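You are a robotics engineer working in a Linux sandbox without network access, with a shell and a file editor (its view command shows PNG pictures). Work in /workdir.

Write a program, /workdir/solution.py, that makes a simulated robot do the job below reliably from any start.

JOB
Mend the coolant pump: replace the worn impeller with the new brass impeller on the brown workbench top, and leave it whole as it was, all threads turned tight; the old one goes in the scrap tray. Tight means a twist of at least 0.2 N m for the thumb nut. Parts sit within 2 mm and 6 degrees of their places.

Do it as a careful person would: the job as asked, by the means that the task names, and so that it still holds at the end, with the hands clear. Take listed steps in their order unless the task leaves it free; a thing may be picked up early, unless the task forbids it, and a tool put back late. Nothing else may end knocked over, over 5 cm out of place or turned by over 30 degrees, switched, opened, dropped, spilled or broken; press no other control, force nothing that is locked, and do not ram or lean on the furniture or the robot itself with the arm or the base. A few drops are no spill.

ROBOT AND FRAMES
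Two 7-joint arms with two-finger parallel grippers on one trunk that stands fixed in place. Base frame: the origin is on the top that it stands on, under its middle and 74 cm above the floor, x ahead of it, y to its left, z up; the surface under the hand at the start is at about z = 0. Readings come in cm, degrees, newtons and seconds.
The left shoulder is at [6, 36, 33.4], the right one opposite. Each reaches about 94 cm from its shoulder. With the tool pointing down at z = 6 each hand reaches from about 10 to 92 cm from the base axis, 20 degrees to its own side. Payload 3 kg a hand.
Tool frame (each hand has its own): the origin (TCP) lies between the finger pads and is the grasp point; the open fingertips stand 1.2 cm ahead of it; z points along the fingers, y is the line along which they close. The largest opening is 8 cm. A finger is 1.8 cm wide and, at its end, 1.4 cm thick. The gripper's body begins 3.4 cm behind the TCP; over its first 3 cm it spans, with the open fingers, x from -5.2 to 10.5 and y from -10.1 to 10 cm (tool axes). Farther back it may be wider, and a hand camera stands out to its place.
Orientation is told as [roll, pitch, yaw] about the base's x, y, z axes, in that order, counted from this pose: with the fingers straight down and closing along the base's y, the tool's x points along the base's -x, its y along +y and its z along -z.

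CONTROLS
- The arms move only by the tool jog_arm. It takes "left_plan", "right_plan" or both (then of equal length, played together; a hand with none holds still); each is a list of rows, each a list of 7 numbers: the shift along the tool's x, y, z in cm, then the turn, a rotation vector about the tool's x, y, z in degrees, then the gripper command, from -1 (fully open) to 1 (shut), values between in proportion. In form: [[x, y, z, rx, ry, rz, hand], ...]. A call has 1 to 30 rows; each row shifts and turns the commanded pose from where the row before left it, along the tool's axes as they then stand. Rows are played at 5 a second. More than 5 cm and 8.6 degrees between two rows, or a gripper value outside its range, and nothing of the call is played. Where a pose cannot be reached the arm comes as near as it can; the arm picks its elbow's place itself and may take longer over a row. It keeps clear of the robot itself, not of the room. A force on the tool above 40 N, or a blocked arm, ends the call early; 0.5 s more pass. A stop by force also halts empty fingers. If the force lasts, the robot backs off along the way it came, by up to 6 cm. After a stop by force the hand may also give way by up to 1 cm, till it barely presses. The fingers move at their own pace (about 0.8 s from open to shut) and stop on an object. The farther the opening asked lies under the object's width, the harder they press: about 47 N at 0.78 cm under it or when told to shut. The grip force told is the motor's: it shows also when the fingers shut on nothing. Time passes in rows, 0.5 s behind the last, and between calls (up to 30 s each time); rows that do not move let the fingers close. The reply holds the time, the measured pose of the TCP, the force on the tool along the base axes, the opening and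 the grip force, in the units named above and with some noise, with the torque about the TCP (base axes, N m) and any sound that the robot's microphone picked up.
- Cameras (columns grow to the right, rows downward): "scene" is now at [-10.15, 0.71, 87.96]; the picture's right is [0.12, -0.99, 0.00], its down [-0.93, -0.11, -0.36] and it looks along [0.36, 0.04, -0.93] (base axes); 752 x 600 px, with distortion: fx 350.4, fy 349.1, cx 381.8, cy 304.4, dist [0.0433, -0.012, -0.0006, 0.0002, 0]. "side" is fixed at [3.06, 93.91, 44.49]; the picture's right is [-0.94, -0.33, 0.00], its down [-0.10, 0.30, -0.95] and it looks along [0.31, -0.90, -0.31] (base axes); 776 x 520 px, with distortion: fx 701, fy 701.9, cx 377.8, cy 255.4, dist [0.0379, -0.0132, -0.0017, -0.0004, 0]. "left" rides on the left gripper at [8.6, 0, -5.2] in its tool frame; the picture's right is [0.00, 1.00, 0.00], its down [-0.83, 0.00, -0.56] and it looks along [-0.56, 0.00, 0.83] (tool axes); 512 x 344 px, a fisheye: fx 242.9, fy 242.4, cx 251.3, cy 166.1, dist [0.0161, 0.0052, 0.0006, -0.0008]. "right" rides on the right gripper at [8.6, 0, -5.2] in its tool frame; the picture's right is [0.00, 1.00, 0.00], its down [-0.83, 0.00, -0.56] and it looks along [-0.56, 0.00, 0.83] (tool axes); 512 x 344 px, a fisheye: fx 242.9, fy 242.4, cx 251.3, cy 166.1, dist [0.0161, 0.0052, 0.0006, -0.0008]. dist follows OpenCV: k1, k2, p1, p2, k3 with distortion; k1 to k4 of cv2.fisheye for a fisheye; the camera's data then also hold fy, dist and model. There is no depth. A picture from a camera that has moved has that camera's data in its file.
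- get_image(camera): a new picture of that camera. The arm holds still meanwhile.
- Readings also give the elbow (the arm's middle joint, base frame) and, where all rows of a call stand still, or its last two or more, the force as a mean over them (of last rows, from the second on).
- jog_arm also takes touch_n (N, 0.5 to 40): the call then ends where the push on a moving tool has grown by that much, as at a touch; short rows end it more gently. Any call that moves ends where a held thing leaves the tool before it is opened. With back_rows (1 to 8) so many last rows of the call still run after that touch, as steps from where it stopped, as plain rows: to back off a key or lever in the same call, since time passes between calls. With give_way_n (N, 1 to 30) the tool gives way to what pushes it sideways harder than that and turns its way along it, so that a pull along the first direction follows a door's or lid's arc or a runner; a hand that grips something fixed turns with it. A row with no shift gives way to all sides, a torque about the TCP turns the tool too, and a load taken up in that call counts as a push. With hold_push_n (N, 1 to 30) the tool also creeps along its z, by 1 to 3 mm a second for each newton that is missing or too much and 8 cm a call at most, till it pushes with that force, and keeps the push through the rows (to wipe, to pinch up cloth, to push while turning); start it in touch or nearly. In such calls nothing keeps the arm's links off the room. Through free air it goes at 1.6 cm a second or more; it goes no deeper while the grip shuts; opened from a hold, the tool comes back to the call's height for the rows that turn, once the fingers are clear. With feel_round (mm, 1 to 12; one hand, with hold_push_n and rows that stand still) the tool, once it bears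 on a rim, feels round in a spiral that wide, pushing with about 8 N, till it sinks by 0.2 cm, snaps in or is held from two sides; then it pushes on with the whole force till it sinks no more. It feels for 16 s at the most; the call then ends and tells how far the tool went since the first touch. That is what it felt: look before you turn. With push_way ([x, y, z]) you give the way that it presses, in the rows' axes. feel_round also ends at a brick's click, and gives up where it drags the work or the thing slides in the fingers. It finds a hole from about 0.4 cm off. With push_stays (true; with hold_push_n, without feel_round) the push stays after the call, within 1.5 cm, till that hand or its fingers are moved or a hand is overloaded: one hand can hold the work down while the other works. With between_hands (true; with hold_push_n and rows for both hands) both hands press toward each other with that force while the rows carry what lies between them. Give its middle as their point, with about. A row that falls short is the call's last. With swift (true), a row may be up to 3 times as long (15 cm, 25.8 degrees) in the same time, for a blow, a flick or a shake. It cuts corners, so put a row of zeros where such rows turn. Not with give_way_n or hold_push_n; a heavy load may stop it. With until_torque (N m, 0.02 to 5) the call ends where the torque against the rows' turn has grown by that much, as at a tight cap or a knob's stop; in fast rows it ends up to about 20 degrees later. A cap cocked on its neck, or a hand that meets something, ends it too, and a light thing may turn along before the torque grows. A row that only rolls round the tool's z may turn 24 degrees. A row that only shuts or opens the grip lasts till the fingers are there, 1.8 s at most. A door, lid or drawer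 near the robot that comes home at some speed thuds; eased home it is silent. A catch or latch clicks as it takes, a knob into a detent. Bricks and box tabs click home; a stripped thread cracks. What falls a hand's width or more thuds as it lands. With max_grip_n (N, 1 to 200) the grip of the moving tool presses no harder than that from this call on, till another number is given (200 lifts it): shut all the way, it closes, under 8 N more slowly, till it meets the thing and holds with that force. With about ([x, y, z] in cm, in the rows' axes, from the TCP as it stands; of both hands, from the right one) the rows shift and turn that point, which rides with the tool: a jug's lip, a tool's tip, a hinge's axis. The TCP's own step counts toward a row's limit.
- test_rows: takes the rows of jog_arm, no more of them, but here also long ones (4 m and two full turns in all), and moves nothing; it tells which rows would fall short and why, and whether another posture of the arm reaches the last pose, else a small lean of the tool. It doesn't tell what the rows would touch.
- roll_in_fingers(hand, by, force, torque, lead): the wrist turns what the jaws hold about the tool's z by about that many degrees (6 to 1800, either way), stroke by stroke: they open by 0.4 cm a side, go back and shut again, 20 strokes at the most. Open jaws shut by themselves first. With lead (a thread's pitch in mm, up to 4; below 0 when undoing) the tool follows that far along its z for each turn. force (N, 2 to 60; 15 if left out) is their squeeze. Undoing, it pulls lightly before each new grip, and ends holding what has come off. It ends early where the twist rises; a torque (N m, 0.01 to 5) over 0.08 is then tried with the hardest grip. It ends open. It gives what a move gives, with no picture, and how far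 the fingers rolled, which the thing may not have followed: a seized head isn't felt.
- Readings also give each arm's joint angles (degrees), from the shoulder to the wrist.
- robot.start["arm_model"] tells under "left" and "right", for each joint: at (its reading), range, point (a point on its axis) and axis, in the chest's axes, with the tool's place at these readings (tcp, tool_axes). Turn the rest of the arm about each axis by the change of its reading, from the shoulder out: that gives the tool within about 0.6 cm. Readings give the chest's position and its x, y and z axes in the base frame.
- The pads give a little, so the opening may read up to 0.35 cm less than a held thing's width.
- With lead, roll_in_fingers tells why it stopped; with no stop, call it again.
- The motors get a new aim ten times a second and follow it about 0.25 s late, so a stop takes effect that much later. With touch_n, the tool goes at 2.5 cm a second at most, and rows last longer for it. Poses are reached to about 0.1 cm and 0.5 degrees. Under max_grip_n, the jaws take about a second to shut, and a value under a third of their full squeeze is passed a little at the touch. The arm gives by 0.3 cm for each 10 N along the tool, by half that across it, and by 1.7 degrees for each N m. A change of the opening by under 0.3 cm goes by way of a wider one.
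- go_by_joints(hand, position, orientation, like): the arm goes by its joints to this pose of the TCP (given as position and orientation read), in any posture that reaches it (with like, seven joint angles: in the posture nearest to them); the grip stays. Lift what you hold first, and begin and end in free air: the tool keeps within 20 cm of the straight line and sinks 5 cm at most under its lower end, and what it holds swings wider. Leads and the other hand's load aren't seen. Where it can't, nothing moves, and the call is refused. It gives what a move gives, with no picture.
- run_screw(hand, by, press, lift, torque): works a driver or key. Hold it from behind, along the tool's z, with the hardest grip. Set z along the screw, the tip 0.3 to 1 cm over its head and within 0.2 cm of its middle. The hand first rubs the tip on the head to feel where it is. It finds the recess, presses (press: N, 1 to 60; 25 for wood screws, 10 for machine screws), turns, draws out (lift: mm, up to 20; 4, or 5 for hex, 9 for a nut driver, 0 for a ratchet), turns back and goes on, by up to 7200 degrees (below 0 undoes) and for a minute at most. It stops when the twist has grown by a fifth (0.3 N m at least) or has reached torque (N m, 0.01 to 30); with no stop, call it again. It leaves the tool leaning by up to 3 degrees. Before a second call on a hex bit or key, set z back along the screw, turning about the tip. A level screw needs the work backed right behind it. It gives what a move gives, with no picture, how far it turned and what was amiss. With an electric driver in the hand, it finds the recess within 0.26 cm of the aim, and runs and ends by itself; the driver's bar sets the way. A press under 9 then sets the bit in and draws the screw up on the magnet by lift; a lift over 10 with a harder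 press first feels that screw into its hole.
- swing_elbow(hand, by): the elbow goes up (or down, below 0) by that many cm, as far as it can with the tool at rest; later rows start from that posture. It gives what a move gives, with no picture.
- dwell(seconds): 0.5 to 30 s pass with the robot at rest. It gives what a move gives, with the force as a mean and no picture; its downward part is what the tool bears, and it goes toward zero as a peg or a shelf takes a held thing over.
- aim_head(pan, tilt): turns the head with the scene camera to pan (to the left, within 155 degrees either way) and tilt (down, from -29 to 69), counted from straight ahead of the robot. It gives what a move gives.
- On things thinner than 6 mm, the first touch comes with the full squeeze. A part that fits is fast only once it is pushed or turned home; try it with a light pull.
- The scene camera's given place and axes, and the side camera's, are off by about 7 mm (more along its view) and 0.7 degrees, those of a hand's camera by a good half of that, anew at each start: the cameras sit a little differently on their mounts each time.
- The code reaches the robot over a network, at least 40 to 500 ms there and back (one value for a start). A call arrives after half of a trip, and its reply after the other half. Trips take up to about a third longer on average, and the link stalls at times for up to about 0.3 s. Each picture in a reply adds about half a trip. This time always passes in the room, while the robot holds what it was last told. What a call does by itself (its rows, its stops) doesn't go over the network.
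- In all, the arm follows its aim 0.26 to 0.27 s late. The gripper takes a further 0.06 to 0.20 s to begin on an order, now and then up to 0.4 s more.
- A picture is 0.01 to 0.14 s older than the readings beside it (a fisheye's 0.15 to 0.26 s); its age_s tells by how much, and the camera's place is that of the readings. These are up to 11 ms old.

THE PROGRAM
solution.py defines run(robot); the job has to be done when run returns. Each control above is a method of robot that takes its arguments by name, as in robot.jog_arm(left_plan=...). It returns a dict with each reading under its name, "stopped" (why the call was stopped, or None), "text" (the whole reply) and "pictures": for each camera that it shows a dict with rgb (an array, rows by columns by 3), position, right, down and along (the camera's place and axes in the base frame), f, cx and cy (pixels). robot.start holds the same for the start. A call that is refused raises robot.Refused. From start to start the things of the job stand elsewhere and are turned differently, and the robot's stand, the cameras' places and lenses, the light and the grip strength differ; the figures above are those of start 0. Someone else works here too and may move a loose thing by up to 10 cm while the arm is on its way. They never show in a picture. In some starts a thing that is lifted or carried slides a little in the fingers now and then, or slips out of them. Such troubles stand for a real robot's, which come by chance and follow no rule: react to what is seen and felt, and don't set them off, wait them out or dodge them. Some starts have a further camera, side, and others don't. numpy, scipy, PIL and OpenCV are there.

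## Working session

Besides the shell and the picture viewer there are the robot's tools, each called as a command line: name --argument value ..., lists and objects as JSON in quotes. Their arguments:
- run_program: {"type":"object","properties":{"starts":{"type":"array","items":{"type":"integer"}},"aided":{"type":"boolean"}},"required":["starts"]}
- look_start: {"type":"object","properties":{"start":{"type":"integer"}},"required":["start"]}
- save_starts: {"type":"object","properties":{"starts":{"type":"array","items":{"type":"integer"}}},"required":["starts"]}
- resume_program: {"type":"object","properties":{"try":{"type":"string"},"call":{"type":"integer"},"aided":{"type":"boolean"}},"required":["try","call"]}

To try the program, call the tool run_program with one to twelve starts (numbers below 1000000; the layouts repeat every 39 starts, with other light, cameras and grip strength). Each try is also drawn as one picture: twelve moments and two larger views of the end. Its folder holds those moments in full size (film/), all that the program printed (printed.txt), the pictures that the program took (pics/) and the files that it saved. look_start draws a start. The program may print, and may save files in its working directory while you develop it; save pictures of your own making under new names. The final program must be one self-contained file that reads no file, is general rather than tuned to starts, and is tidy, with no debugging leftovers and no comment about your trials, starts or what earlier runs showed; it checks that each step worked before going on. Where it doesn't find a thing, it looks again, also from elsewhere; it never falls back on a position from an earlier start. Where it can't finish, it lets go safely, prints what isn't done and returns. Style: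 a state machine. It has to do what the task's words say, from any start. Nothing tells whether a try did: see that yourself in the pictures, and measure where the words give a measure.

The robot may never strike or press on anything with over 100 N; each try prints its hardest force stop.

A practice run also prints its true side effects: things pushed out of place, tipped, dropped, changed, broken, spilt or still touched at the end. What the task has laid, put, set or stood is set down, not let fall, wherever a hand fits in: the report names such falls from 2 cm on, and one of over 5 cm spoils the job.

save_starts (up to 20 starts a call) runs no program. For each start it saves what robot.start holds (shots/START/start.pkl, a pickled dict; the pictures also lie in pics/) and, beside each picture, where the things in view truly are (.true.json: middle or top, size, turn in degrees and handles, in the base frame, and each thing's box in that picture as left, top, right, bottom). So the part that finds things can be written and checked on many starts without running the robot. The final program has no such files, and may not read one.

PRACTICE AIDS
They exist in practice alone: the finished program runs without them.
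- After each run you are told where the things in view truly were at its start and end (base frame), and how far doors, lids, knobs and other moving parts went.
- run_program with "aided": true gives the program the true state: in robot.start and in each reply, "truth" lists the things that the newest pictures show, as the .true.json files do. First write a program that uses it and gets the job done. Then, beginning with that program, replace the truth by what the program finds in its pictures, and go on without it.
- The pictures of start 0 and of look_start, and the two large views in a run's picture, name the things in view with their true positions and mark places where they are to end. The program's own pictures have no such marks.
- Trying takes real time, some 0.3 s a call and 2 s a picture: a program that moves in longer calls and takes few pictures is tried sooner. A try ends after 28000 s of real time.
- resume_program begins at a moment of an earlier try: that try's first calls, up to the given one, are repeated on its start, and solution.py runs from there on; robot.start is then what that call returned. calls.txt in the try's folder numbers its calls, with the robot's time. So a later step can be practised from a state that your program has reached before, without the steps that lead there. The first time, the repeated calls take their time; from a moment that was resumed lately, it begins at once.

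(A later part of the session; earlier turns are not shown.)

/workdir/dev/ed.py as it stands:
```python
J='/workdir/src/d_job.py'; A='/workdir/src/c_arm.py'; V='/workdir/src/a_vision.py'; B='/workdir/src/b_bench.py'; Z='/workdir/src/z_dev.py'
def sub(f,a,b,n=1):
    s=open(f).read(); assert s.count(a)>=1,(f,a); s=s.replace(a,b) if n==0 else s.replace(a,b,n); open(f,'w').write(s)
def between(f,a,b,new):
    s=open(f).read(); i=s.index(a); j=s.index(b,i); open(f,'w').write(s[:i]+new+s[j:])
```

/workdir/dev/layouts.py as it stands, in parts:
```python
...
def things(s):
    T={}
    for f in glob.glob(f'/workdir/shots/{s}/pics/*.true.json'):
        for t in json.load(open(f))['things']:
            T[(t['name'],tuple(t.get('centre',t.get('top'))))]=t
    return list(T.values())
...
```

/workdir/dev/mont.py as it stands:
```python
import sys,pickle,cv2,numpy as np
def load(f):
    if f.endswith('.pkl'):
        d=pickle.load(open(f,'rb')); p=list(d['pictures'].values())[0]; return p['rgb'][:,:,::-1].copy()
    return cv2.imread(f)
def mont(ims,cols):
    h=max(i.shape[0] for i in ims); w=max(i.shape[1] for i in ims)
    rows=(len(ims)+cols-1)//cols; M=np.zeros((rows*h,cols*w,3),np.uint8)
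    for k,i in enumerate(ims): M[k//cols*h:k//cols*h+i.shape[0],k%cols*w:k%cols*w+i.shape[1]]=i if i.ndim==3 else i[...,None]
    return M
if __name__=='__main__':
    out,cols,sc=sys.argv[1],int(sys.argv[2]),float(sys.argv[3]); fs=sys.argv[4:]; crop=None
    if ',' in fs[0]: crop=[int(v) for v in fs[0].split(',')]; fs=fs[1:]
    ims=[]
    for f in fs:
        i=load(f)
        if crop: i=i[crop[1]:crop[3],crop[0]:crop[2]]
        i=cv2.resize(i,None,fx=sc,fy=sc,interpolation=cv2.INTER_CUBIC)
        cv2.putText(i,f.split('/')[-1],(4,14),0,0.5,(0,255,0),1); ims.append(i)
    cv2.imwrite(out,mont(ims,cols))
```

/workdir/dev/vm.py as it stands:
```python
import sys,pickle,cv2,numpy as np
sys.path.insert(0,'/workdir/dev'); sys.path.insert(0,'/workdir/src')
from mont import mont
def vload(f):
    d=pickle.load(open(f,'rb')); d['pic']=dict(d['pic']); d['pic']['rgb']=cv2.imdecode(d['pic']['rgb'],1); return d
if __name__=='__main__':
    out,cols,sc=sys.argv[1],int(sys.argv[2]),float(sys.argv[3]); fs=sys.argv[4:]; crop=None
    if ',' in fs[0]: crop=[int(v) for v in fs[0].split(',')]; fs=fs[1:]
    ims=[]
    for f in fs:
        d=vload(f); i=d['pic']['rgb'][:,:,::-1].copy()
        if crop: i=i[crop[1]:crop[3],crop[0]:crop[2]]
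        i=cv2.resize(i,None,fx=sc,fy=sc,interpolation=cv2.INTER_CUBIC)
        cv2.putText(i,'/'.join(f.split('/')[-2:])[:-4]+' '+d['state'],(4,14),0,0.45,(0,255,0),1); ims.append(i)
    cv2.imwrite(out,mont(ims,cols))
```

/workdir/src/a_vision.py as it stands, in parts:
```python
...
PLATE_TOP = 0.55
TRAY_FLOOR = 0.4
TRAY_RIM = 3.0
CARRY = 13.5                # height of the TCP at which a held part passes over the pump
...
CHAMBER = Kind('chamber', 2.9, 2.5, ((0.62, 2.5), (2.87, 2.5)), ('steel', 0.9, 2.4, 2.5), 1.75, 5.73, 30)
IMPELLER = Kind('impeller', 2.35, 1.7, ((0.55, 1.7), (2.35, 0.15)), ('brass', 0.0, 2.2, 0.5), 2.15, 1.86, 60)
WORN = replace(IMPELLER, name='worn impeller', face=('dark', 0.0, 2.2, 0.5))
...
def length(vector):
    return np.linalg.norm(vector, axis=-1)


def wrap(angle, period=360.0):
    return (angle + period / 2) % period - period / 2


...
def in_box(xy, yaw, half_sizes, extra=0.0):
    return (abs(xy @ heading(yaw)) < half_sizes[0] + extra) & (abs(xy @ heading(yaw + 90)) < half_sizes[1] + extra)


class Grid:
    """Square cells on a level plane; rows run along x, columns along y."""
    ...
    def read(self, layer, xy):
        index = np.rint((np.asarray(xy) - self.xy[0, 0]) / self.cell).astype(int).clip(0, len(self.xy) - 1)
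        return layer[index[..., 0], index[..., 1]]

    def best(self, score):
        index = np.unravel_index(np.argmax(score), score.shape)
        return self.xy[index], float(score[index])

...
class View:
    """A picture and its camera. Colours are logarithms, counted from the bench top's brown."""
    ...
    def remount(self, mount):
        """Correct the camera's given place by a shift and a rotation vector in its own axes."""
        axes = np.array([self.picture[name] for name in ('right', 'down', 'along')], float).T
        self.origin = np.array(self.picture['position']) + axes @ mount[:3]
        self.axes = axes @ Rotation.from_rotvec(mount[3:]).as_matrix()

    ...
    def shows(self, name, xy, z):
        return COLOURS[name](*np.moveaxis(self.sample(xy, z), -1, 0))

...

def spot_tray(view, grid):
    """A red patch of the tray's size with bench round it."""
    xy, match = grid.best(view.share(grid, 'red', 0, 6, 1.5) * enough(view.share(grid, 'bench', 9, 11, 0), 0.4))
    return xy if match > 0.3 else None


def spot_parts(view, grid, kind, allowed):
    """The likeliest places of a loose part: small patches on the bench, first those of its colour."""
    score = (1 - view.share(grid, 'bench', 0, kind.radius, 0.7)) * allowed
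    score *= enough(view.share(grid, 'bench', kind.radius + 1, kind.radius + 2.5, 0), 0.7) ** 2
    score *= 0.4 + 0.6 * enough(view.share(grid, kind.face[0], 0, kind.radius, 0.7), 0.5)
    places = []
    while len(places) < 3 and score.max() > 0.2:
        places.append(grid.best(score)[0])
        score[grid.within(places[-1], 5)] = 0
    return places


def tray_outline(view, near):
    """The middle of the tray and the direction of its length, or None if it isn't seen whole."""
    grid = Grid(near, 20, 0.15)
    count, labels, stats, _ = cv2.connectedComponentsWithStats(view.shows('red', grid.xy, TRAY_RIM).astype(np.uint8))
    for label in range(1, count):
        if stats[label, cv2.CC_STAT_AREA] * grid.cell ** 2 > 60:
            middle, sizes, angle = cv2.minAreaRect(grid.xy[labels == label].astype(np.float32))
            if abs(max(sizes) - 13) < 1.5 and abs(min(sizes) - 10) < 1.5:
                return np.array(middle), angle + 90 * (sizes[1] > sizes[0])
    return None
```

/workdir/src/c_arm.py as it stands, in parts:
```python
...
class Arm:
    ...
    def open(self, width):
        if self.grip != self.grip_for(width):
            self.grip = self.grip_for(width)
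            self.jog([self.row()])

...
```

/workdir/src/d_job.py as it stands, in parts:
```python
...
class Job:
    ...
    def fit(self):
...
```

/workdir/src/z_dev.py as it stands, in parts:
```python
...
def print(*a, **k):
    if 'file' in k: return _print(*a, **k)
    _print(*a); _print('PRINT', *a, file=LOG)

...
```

```bash
cd /workdir; python dev/vm.py my/a.png 3 1 runs/022_start10/v0099.pkl runs/022_start10/v0110.pkl runs/022_start30/v0100.pkl runs/022_start30/v0111.pkl runs/022_start30/v0122.pkl runs/022_start30/v0137.pkl; python dev/vm.py my/b.png 3 0.7 runs/022_start21/v0032.pkl runs/022_start21/v0036.pkl runs/022_start21/v0040.pkl; ls runs/022_start21 | head -50
```

```text
calls.txt
film
film.png
log.txt
pics
printed.txt
s0027.pkl
s0033.pkl
s0037.pkl
s0045.pkl
s0057.pkl
s0106.pkl
s0108.pkl
s0117.pkl
s0125.pkl
s0134.pkl
s0149.pkl
s0160.pkl
s0170.pkl
solution.py
v0004.pkl
v0011.pkl
v0019.pkl
v0023.pkl
v0027.pkl
v0032.pkl
v0036.pkl
v0040.pkl
v0045.pkl
v0050.pkl
v0060.pkl
v0067.pkl
v0074.pkl
v0081.pkl
v0088.pkl
v0095.pkl
v0102.pkl
v0117.pkl
v0124.pkl
v0130.pkl
v0140.pkl
v0145.pkl
v0154.pkl
v0165.pkl
v0175.pkl
```

View /workdir/my/a.png

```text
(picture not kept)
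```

View /workdir/my/b.png

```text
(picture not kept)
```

```bash
cd /workdir; cat dev/layouts.py; cat dev/mont.py; python - <<'E'
import sys,glob; sys.path.insert(0,'dev')
from vm import *
d=vload('runs/022_start21/v0040.pkl')
for t in d['truth']: print(t)
E
```

```text
import json,glob,numpy as np
def things(s):
    T={}
    for f in glob.glob(f'/workdir/shots/{s}/pics/*.true.json'):
        for t in json.load(open(f))['things']:
            T[(t['name'],tuple(t.get('centre',t.get('top'))))]=t
    return list(T.values())
if __name__=='__main__':
  for s in range(39):
    T=things(s); g=lambda n:[t for t in T if t['name']==n]
    c=g('suction cover'); 
    if not c: print(s,'no cover',[t['name'] for t in T]); continue
    c=c[0]; P=np.array(c['centre'][:2]); u=np.array([np.cos(np.radians(c['yaw'])),np.sin(np.radians(c['yaw']))])
    L=g('pump leaflet')[0]; lu=np.array([np.cos(np.radians(L['yaw'])),np.sin(np.radians(L['yaw']))]); ln=np.array([-lu[1],lu[0]])
    def d(p):
        q=p-L['centre'][:2]; return np.hypot(max(abs(q@lu)-21,0),max(abs(q@ln)-9.65,0))
    tr=g('scrap tray'); im=[t for t in g('brass impeller') if t['centre'][2]<2]
    o=f"{s:2d} P{P} y{c['yaw']:.0f} ch{len(g('stage chamber'))} leaf nut {min(d(P+5.2*u),d(P-5.2*u)):.1f} ctr {d(P):.1f}"
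    if tr: t=np.array(tr[0]['centre'][:2]); o+=f" tray {t} L{np.hypot(*(t-[6,36])):.0f} R{np.hypot(*(t-[6,-36])):.0f} leaf{d(t):.0f}"
    if im: t=np.array(im[0]['centre'][:2]); o+=f" imp {t} L{np.hypot(*(t-[6,36])):.0f} R{np.hypot(*(t-[6,-36])):.0f} P{np.hypot(*(t-P)):.0f} post{np.hypot(*t):.0f} leaf{d(t):.0f}"
    print(o)
import sys,pickle,cv2,numpy as np
def load(f):
    if f.endswith('.pkl'):
        d=pickle.load(open(f,'rb')); p=list(d['pictures'].values())[0]; return p['rgb'][:,:,::-1].copy()
    return cv2.imread(f)
def mont(ims,cols):
    h=max(i.shape[0] for i in ims); w=max(i.shape[1] for i in ims)
    rows=(len(ims)+cols-1)//cols; M=np.zeros((rows*h,cols*w,3),np.uint8)
    for k,i in enumerate(ims): M[k//cols*h:k//cols*h+i.shape[0],k%cols*w:k%cols*w+i.shape[1]]=i if i.ndim==3 else i[...,None]
    return M
if __name__=='__main__':
    out,cols,sc=sys.argv[1],int(sys.argv[2]),float(sys.argv[3]); fs=sys.argv[4:]; crop=None
    if ',' in fs[0]: crop=[int(v) for v in fs[0].split(',')]; fs=fs[1:]
    ims=[]
    for f in fs:
        i=load(f)
        if crop: i=i[crop[1]:crop[3],crop[0]:crop[2]]
        i=cv2.resize(i,None,fx=sc,fy=sc,interpolation=cv2.INTER_CUBIC)
        cv2.putText(i,f.split('/')[-1],(4,14),0,0.5,(0,255,0),1); ims.append(i)
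    cv2.imwrite(out,mont(ims,cols))
{'name': 'brass impeller', 'centre': [37.9, -0.8, 0.9], 'size': [4.7, 4.7, 1.7], 'yaw': -111.0, 'tilt': 0, 'foot_top_z': [0.0, 1.7]}
{'name': 'stage chamber', 'centre': [27.5, -25.0, 3.5], 'size': [5.8, 5.8, 2.5], 'yaw': -90.0, 'tilt': 0, 'foot_top_z': [2.2, 4.7]}
{'name': 'stage chamber', 'centre': [27.5, -25.0, 5.6], 'size': [5.8, 5.8, 2.5], 'yaw': -90.0, 'tilt': 0, 'foot_top_z': [4.4, 6.9]}
{'name': 'suction cover', 'centre': [27.5, -25.0, 7.9], 'size': [12.2, 5.8, 2.6], 'yaw': -90.0, 'tilt': 0, 'foot_top_z': [6.6, 9.2]}
{'name': 'thumb nut', 'centre': [27.5, -19.8, 8.7], 'size': [2.7, 2.7, 1.6], 'yaw': -90.0, 'tilt': 0, 'foot_top_z': [7.9, 9.5]}
{'name': 'thumb nut', 'centre': [27.5, -30.2, 8.7], 'size': [2.7, 2.7, 1.6], 'yaw': -90.0, 'tilt': 0, 'foot_top_z': [7.9, 9.5]}
{'name': 'scrap', 'top': [28.3, -49.3, 0.4], 'size': [12.4, 9.4], 'yaw': -82.0}
```

```bash
cd /workdir; grep -h '^==' runs/020_start0/log.txt runs/021_start0/log.txt | head -70; cat runs/022_start9/printed.txt | tail -20
```

```text
== SURVEY None call 0 t 0 cpu 0
== MEASURE None call 5 t 12.7 cpu 1
== MAP None call 24 t 35.3 cpu 1
== UNSCREW thumb nut call 36 t 52.6 cpu 1
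== PARK thumb nut call 62 t 132.5 cpu 1
== UNSCREW thumb nut call 72 t 154.3 cpu 1
== PARK thumb nut call 124 t 284.4 cpu 2
== LIFT_OFF cover call 133 t 300.4 cpu 2
== PARK cover call 142 t 318.8 cpu 2
== LIFT_OFF chamber call 151 t 334.2 cpu 2
== PARK chamber call 158 t 347.9 cpu 2
== INSPECT impeller call 167 t 364.7 cpu 2
== LIFT_OFF impeller call 171 t 369.1 cpu 2
== PARK impeller call 179 t 381.6 cpu 2
== LIFT_OFF chamber call 188 t 399.1 cpu 2
== PARK chamber call 197 t 417.9 cpu 2
== INSPECT impeller call 206 t 435.6 cpu 2
== LIFT_OFF worn impeller call 210 t 441.2 cpu 2
== SCRAP worn impeller call 217 t 454.4 cpu 2
== PICK impeller call 232 t 475.0 cpu 2
== FIT impeller call 243 t 491.8 cpu 2
== PICK chamber call 257 t 526.7 cpu 3
== FIT chamber call 268 t 545.6 cpu 3
== PICK impeller call 275 t 562.5 cpu 3
== FIT impeller call 286 t 580.5 cpu 3
== PICK chamber call 296 t 603.8 cpu 3
== FIT chamber call 308 t 623.0 cpu 3
== PICK cover call 315 t 637.8 cpu 3
== FIT cover call 326 t 654.8 cpu 3
== PICK thumb nut call 332 t 667.5 cpu 3
== FIT thumb nut call 346 t 690.5 cpu 3
== RUN_DOWN thumb nut call 355 t 705.6 cpu 3
== RUN_DOWN thumb nut call 355 t 0 cpu 1
== PICK thumb nut call 390 t 806.5 cpu 1
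== FIT thumb nut call 403 t 826.3 cpu 1
== RUN_DOWN thumb nut call 410 t 838.5 cpu 1
== TIGHTEN None call 425 t 901.2 cpu 1
== FINISH None call 489 t 1056.8 cpu 2
choose: stopped in row 9 (left hand): the held thing left the tool; the commanded pose is now the measured one
scrap: stopped in row 14 (left hand): the held thing left the tool; the commanded pose is now the measured one
pick: the impeller is out of reach
pick: the impeller is out of reach
pick: the impeller is out of reach
pick: the impeller is out of reach
pick: the impeller is out of reach
Not done: the worn impeller is not in the scrap tray
```

```bash
cd /workdir/dev; cp -r ../src ../my/src_1550; python - <<'E'
from ed import *
sub(V,"TRAY_FLOOR = 0.4\n","TRAY = (6.5, 5.0)           # half sizes of the scrap tray\nTRAY_FLOOR = 0.4\n")
sub(V,"('brass', 0.0, 2.2, 0.5), 2.15, 1.86, 60)","('brass', 0.0, 2.2, 0.5), 2.2, 1.86, 60)")
between(V,"def spot_tray(view, grid):","def spot_parts(",'''def spot_tray(view, grid):
    """The middle of the scrap tray and the direction of its length, or None. It may be partly hidden."""
    red = view.shows('red', grid.xy, 0.0) & view.shows('red', grid.xy, TRAY_RIM)
    bare = view.shows('bench', grid.xy, 0.0) | view.shows('bench', grid.xy, TRAY_RIM)
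    offsets, fits = grid.offsets(length(TRAY) + 2), []
    for yaw in range(0, 180, 5):
        inside = in_box(offsets, yaw, TRAY)
        around = in_box(offsets, yaw, TRAY, 1.5) & ~inside
        score = grid.match(1.0 * red - 2.0 * bare, inside) - grid.match(2.0 * red - 0.1 * bare, around)
        fits.append((*grid.best(score / inside.sum()), yaw))
    xy, match, yaw = max(fits, key=lambda fit: fit[1])
    return (xy, yaw) if match > 0.35 else None


''')
s=open(V).read(); s=s[:s.index("\n\ndef tray_outline")]; open(V,'w').write(s)
E
cat > t13.py <<'E'
import sys,glob,time; from vm import *
from a_vision import *
np.set_printoptions(precision=2,suppress=True)
import a_vision
src=open('/workdir/src/a_vision.py').read().replace("return (xy, yaw) if match > 0.35 else None","return xy, yaw, match"); exec(src)
for r in sorted(glob.glob('/workdir/runs/02[02]_start*')):
    tray=None; L=[]
    for f in sorted(glob.glob(r+'/v*.pkl')):
        d=vload(f)
        for t in d['truth'] or []:
            if t['name']=='scrap': tray=t
        L.append((f,d))
    if not tray: continue
    first=True
    for f,d in L:
        if d['pic']['model']!='fisheye': continue
        if d['state']=='SCRAP' or (d['state']=='MEASURE' and first):
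            first=False
            t0=time.time(); xy,yaw,m=spot_tray(View(d['pic'],d['mount']),Grid(np.array(tray['top'][:2])+[-12,12],45,0.4))
            print(f[14:],d['state'],'z',round(d['pic']['position'][2]),'err',xy-tray['top'][:2],round(wrap(yaw-tray['yaw'],180)),round(m,2),round(time.time()-t0,2))
E
python t13.py
```

```text
020_start0/v0010.pkl MEASURE z 32 err [ 2.4 32. ] 68 0.02 0.15
020_start0/v0222.pkl SCRAP z 29 err [0. 0.] -2 0.8 0.14
020_start0/v0232.pkl SCRAP z 19 err [0. 0.] -2 0.57 0.14
020_start38/v0011.pkl MEASURE z 32 err [0. 0.] 1 0.51 0.14
022_start10/v0011.pkl MEASURE z 32 err [0. 0.] 2 0.48 0.14
022_start10/v0099.pkl SCRAP z 29 err [0.4 0. ] -3 0.42 0.14
022_start10/v0110.pkl SCRAP z 29 err [0.4 0. ] -3 0.42 0.14
022_start10/v0121.pkl SCRAP z 30 err [0. 0.] 2 0.45 0.14
022_start10/v0131.pkl SCRAP z 21 err [0. 0.] 2 0.5 0.14
022_start13/v0011.pkl MEASURE z 32 err [ 0.  -0.4] -1 0.67 0.14
022_start15/v0010.pkl MEASURE z 32 err [-0.4  0.8] 2 0.49 0.14
022_start15/v0148.pkl SCRAP z 29 err [ 0.  -0.4] 2 0.75 0.14
022_start15/v0158.pkl SCRAP z 19 err [0.4 0. ] -3 0.39 0.14
022_start2/v0010.pkl MEASURE z 32 err [-0.4  0. ] 0 0.61 0.13
022_start2/v0051.pkl SCRAP z 29 err [0. 0.] 0 0.86 0.14
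022_start2/v0061.pkl SCRAP z 19 err [0. 0.] 0 0.59 0.14
022_start21/v0011.pkl MEASURE z 32 err [-0.4  0.4] 2 0.62 0.14
022_start24/v0010.pkl MEASURE z 32 err [ 0.  -0.4] 0 0.55 0.14
022_start24/v0128.pkl SCRAP z 29 err [0.  0.8] 0 0.8 0.14
022_start24/v0138.pkl SCRAP z 19 err [0.  0.4] 0 0.46 0.14
022_start29/v0013.pkl MEASURE z 32 err [0.  0.4] -1 0.35 0.14
022_start29/v0113.pkl SCRAP z 29 err [ 0.  -0.4] -1 0.75 0.14
022_start29/v0123.pkl SCRAP z 19 err [0. 0.] -1 0.37 0.14
022_start30/v0011.pkl MEASURE z 32 err [0.8 0. ] -5 0.42 0.14
022_start30/v0100.pkl SCRAP z 29 err [0. 0.] 0 0.27 0.14
022_start30/v0111.pkl SCRAP z 29 err [0. 0.] 0 0.24 0.14
022_start30/v0122.pkl SCRAP z 29 err [-0.4 -0.4] -5 0.25 0.14
022_start30/v0137.pkl SCRAP z 29 err [0. 0.] 0 0.25 0.14
022_start31/v0010.pkl MEASURE z 32 err [0.4 0. ] -2 0.6 0.14
022_start31/v0129.pkl SCRAP z 29 err [ 0.  -0.4] -2 0.82 0.14
022_start31/v0139.pkl SCRAP z 19 err [ 0.4 -0.4] -2 0.61 0.14
022_start38/v0011.pkl MEASURE z 32 err [0.  0.4] 1 0.49 0.14
022_start38/v0159.pkl SCRAP z 29 err [-0.4  0.4] 1 0.83 0.13
022_start38/v0169.pkl SCRAP z 19 err [0.  0.4] 1 0.53 0.14
022_start7/v0010.pkl MEASURE z 32 err [-0.4  0. ] -3 0.57 0.14
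022_start9/v0010.pkl MEASURE z 32 err [-0.4  0.8] -1 0.51 0.14
```

```bash
cd /workdir/dev; cat > t14.py <<'E'
import sys,glob,time; from vm import *
from a_vision import *
np.set_printoptions(precision=2,suppress=True)
src=open('/workdir/src/a_vision.py').read().replace("return (xy, yaw) if match > 0.35 else None","return xy, yaw, match"); exec(src)
bad=[];n=0
for r in sorted(glob.glob('/workdir/runs/02[02]_start*')):
    tray=None; L=[]
    for f in sorted(glob.glob(r+'/v*.pkl')):
        d=vload(f)
        for t in d['truth'] or []:
            if t['name']=='scrap': tray=t
        L.append((f,d))
    if not tray: continue
    for f,d in L:
        if d['pic']['model']!='fisheye': continue
        xy,yaw,m=spot_tray(View(d['pic'],d['mount']),Grid((27,-10),50,0.4)); n+=1
        e=length(xy-tray['top'][:2])
        if e>1.5 and m>0.08: print(f[14:],d['state'],round(d['pic']['position'][2]),xy,round(e,1),round(m,2))
print(n)
E
python t14.py
python - <<'E'
# clearance of the swing pump->tray and impeller->pump from the leaflet (footprint at z>=15)
from layouts import *
for s in range(1,39):
    T=things(s); g=lambda n:[t for t in T if t['name']==n]
    P=np.array(g('suction cover')[0]['centre'][:2]); L=g('pump leaflet')[0]; lu=np.array([np.cos(np.radians(L['yaw'])),np.sin(np.radians(L['yaw']))]); ln=np.array([-lu[1],lu[0]])
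    def d(p):
        q=p-L['centre'][:2]; return np.hypot(max(abs(q@lu)-21,0),max(abs(q@ln)-4.2,0))
    B=np.array([6,36.]); o=[]
    for name in ('scrap tray','brass impeller'):
        tt=[t for t in g(name) if t['centre'][2]<2]
        if not tt: continue
        Q=np.array(tt[0]['centre'][:2]); a=[(np.hypot(*(p-B)),np.arctan2(*(p-B)[::-1])) for p in (P,Q)]
        pts=[B+r*np.array([np.cos(t),np.sin(t)]) for r,t in np.linspace(a[0],a[1],30)]
        o.append(round(min(d(p) for p in pts),1))
    if min(o)<17: print(s,o)
E
```

```text
020_start38/v0023.pkl MEASURE 22 [ 59.4 -35.6] 3.0 0.25
022_start15/v0018.pkl MEASURE 22 [ 56.2 -34.4] 1.5 0.32
022_start15/v0049.pkl PICK 19 [ 58.6 -37.2] 2.3 0.13
022_start21/v0140.pkl PICK 19 [ 27.4 -47.2] 2.3 0.18
022_start21/v0145.pkl PICK 19 [ 27.8 -47.2] 2.2 0.25
022_start21/v0154.pkl PICK 19 [ 27.4 -47.2] 2.3 0.18
022_start21/v0165.pkl PICK 19 [ 27.8 -47.2] 2.2 0.15
022_start21/v0175.pkl PICK 19 [ 27.4 -47.2] 2.3 0.13
022_start30/v0015.pkl MEASURE 22 [ 61.  -30.4] 1.5 0.23
022_start38/v0023.pkl MEASURE 22 [ 59.4 -35.6] 3.0 0.26
226
6 [np.float64(14.0), np.float64(20.9)]
15 [np.float64(18.5), np.float64(14.4)]
21 [np.float64(27.3), np.float64(14.6)]
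27 [np.float64(20.3), np.float64(16.9)]
30 [np.float64(21.5), np.float64(12.9)]
31 [np.float64(22.9), np.float64(15.9)]
32 [np.float64(14.6), np.float64(24.0)]
```

```bash
cd /workdir; sed -n '/call 106/,$p' runs/022_start21/log.txt | grep -v ' test ' | cut -c1-170 | head -60; for s in 7 31 13; do echo; cat runs/022_start$s/printed.txt | cut -c1-120; done
```

```text
== SCRAP impeller call 106 t 170.6 cpu 2
== PARK impeller call 108 t 170.6 cpu 2
  110 t175.5 jog_16  [30.04, -11.96, 13.55] [-0.1, 0.1, -74.8] F [0.0, -0.7, -0.8] Tz 0.0 gap 1.79 45.3 el [18, 24, 61]  stops so far: 1, the hardest at 40 N
  111 t180.5 jog_21 touch=4 [29.97, -12.12, 2.93] [-0.1, 0.1, -75.2] F [-0.4, -0.3, -0.5] Tz 0.03 gap 1.79 44.7 el [23, 19, 56]  stops so far: 1, the hardest at 40 N
  112 t182.5 jog_8 touch=4 [30.04, -11.98, 2.18] [-0.1, 0.1, -75.2] F [-1.2, -0.4, 0.6] Tz -0.02 gap 1.71 44.9 el [23, 18, 55] STOP stopped in row 6 (left hand): the forc
  113 t183.7 jog_1  [30.04, -11.98, 2.18] [-0.1, 0.1, -75.2] F [-0.09, 0.07, 0.09] Tz 0.0 gap 3.23 0.1 el [23, 18, 55]  stops so far: 1, the hardest at 40 N
  115 t186.2 jog_7  [29.92, -11.87, 13.59] [-0.1, 0.1, -75.2] F [-0.3, 0.0, -0.4] Tz 0.02 gap 3.23 0.0 el [18, 24, 61]  stops so far: 1, the hardest at 40 N
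  116 t187.2 jog_1  [29.92, -11.87, 13.58] [-0.1, 0.1, -75.2] F [-0.19, 0.13, -0.46] Tz 0.03 gap 3.23 0.2 el [18, 24, 61]  stops so far: 1, the hardest at 40 N
  117 image left
SEEN 117 impeller 13.5 True err [ 0.01 -0.14] yaw -0.0 true [30.1, -12.3, 0.9] 0
== CHANGE_ARMS None call 117 t 187.2 cpu 2
  119 t190.9 jog_11  [24.15, -19.9, 42.06] [0.5, -0.2, -102.0] F [0.4, 0.4, -0.7] Tz 0.0 gap 3.23 0.1 el [11, 26, 64]  stops so far: 1, the hardest at 40 N
  120 t194.9 jog_16  [55.67, -4.43, 41.73] [0.1, 0.3, 0.1] F [0.2, -0.2, -0.5] Tz 0.0 gap 3.23 0.0 el [20, 28, 62]  stops so far: 1, the hardest at 40 N
  121 t201.7 jog_30  [37.09, -53.13, 42.03] [-0.3, 0.3, 0.9] F [0.5, 0.2, 0.1] Tz -0.01 gap 7.98 0.0 el [-5, -31, 63]  stops so far: 1, the hardest at 40 N
  122 t202.7 jog_1  [37.18, -52.65, 42.01] [-0.2, 0.2, 1.8] F [-0.5, 0.0, 0.1] Tz -0.02 gap 7.98 0.1 el [-6, -30, 64]  stops so far: 1, the hardest at 40 N
  124 image scene
  125 t208.5 jog_15  [30.0, -12.54, 42.13] [-0.4, -0.4, 74.5] F [0.1, 0.9, -0.2] Tz 0.0 gap 7.98 0.0 el [-12, -37, 61]  stops so far: 1, the hardest at 40 N
== PICK impeller call 125 t 208.5 cpu 2
  128 t212.0 jog_11  [30.05, -12.28, 13.41] [0.1, 0.3, 14.4] F [0.8, -0.2, 0.6] Tz -0.01 gap 7.98 0.0 el [1, -28, 65]  stops so far: 1, the hardest at 40 N
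  129 t213.0 jog_1  [30.05, -12.29, 13.42] [0.1, 0.3, 14.5] F [-0.25, 0.09, 0.07] Tz 0.01 gap 7.98 0.0 el [1, -28, 65]  stops so far: 1, the hardest at 40 N
  130 image right
SEEN 130 impeller 13.5 True err [ 0.33 -0.72] yaw -0.0 true [30.1, -12.3, 0.9] 0
  132 t216.2 jog_7  [30.33, -13.23, 13.49] [0.0, -0.1, -14.0] F [0.8, -0.4, 0.4] Tz 0.02 gap 7.98 0.2 el [0, -28, 64]  stops so far: 1, the hardest at 40 N
  133 t217.6 jog_1  [30.33, -13.22, 13.48] [0.0, -0.1, -14.3] F [-0.23, -0.05, 0.03] Tz -0.01 gap 3.21 0.0 el [0, -28, 64]  stops so far: 1, the hardest at 40 N
  134 t221.8 jog_21 touch=4 [30.49, -13.15, 5.99] [-0.4, -0.1, -14.4] F [0.1, -0.2, 4.9] Tz 0.01 gap 3.21 0.1 el [10, -24, 63] STOP stopped in row 17 (right hand): the fo
PRINT pick: something is in the way
== PICK impeller call 134 t 221.8 cpu 2
  137 t229.5 jog_30  [30.49, -13.14, 13.49] [-0.7, -0.1, 168.7] F [1.0, 0.8, 1.2] Tz -0.02 gap 3.21 0.1 el [21, -53, 57]  stops so far: 2, the hardest at 40 N
  138 t232.1 jog_9  [30.48, -13.18, 13.52] [-0.3, 0.2, -133.8] F [0.3, 0.1, 0.2] Tz -0.02 gap 3.21 0.0 el [23, -55, 54]  stops so far: 2, the hardest at 40 N
  139 t233.1 jog_1  [30.49, -13.19, 13.51] [-0.3, 0.2, -133.9] F [-0.02, -0.3, 0.2] Tz -0.06 gap 3.21 0.2 el [23, -55, 54]  stops so far: 2, the hardest at 40 N
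  140 image right
SEEN 140 impeller 13.5 True err [-0.62  0.5 ] yaw 0.0 true [30.1, -12.3, 0.9] 0
== PICK impeller call 140 t 233.1 cpu 2
  143 t235.1 jog_1  [29.45, -11.69, 13.52] [0.2, 0.4, -134.0] F [0.7, 0.2, -0.3] Tz 0.0 gap 3.21 0.1 el [24, -54, 54]  stops so far: 2, the hardest at 40 N
  144 t236.1 jog_1  [29.46, -11.68, 13.52] [0.1, 0.4, -134.0] F [0.23, 0.22, -0.16] Tz 0.02 gap 3.21 0.1 el [24, -54, 54]  stops so far: 2, the hardest at 40 N
  145 image right
SEEN 145 impeller 13.5 True err [-0.57  0.52] yaw -4.7 true [30.1, -12.3, 0.9] 0
  147 t237.8 jog_1  [29.6, -11.85, 13.53] [-0.1, -0.2, -138.5] F [0.2, 0.0, -0.4] Tz -0.01 gap 3.21 0.2 el [24, -54, 54]  stops so far: 2, the hardest at 40 N
  148 t242.8 jog_21 touch=4 [29.59, -11.83, 3.23] [-0.1, -0.2, -138.9] F [0.0, -1.0, 0.3] Tz -0.03 gap 3.21 0.1 el [30, -49, 51]  stops so far: 2, the hardest at 40 N
  149 t244.2 jog_4 touch=4 [29.5, -11.75, 2.96] [-0.1, -0.2, -138.9] F [-0.5, -0.9, 0.0] Tz -0.01 gap 3.21 0.0 el [31, -48, 51] STOP stopped in row 3 (right hand): the fo
PRINT pick: the fingers do not get round the impeller
== PICK impeller call 149 t 244.2 cpu 2
  152 t247.0 jog_7  [29.54, -11.97, 13.53] [0.2, 0.3, -138.5] F [0.9, 0.5, 0.3] Tz -0.01 gap 3.21 0.0 el [23, -54, 55]  stops so far: 2, the hardest at 40 N
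  153 t248.0 jog_1  [29.55, -11.96, 13.53] [0.2, 0.2, -138.6] F [-0.19, -0.08, -0.38] Tz 0.0 gap 3.21 0.1 el [23, -54, 55]  stops so far: 2, the hardest at 40 N
  154 image right
SEEN 154 impeller 13.5 True err [-0.58  0.58] yaw 1.9 true [30.1, -12.3, 0.9] 0
  156 t249.8 jog_1  [29.46, -11.65, 13.48] [-0.3, 0.1, -131.9] F [-0.7, 0.0, -0.2] Tz 0.02 gap 3.21 0.0 el [24, -54, 54]  stops so far: 2, the hardest at 40 N
  157 t254.8 jog_21 touch=4 [29.73, -11.85, 3.26] [0.2, 0.2, -132.1] F [-0.3, 0.7, -0.2] Tz 0.01 gap 3.21 0.1 el [30, -48, 52]  stops so far: 2, the hardest at 40 N
  158 t255.8 jog_1  [29.42, -11.68, 3.22] [0.2, 0.2, -132.1] F [-1.2, 0.4, 0.4] Tz -0.02 gap 3.21 0.0 el [30, -48, 51]  stops so far: 2, the hardest at 40 N
  159 t256.8 jog_1  [29.56, -11.69, 3.32] [-0.1, -0.5, -132.1] F [-0.2, 0.1, 0.2] Tz 0.02 gap 3.21 0.1 el [30, -48, 52]  stops so far: 2, the hardest at 40 N
  160 t258.3 jog_4 touch=4 [29.5, -11.73, 2.95] [-0.2, 0.0, -132.1] F [-0.4, 0.4, 2.0] Tz -0.01 gap 3.21 0.1 el [31, -48, 51] STOP stopped in row 3 (right hand): the forc
PRINT pick: the fingers do not get round the impeller
== PICK impeller call 160 t 258.3 cpu 2
  163 t261.1 jog_7  [29.49, -11.72, 13.62] [0.2, 0.3, -132.5] F [-0.5, -0.2, 0.3] Tz 0.01 gap 3.21 0.0 el [24, -53, 55]  stops so far: 2, the hardest at 40 N
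  164 t262.1 jog_1  [29.5, -11.71, 13.61] [0.2, 0.3, -132.5] F [0.38, -0.1, 0.18] Tz -0.02 gap 3.21 0.0 el [24, -53, 55]  stops so far: 2, the hardest at 40 N
  165 image right
SEEN 165 impeller 13.5 True err [-0.6   0.52] yaw 2.8 true [30.1, -12.3, 0.9] 0
  167 t263.8 jog_1  [29.57, -11.72, 13.44] [-0.1, -0.4, -131.0] F [-0.9, -0.1, 0.1] Tz -0.01 gap 3.21 0.2 el [24, -53, 55]  stops so far: 2, the hardest at 40 N
  168 t268.8 jog_21 touch=4 [29.63, -11.71, 3.36] [-0.3, 0.0, -131.1] F [-0.1, -0.4, -0.7] Tz 0.03 gap 3.21 0.1 el [30, -48, 52]  stops so far: 2, the hardest at 40 N
  169 t269.8 jog_1  [29.48, -11.78, 3.36] [0.2, 0.2, -131.1] F [1.0, 0.3, 0.2] Tz 0.01 gap 3.21 0.1 el [30, -48, 52]  stops so far: 2, the hardest at 40 N

pick: the fingers do not get round the impeller
scrap: neither arm reaches the scrap tray
scrap: the right hand does not reach [ 35. -11.  42.  71.]
scrap: the right hand does not reach [ 35. -11.  42.  71.]
scrap: the right hand does not reach [ 35. -11.  42.  71.]
scrap: the right hand does not reach [ 35. -11.  42.  71.]
Not done: the worn impeller is not in the scrap tray

change_arms: the right hand does not get to [31. -2. 42. 83.]
finish: the right hand does not reach [31. -2. 42. 83.]
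finish: the right hand does not reach [31. -2. 42. 83.]
finish: the right hand does not reach [31. -2. 42. 83.]
finish: the right hand does not reach [31. -2. 42. 83.]
finish: the right hand does not reach [31. -2. 42. 83.]
Not done: 

scrap: neither arm reaches the scrap tray
scrap: neither arm reaches the scrap tray
scrap: neither arm reaches the scrap tray
scrap: neither arm reaches the scrap tray
scrap: stopped in row 9 (right hand): the held thing left the tool; the commanded pose is now the measured one
Not done: the worn impeller is not in the scrap tray
```

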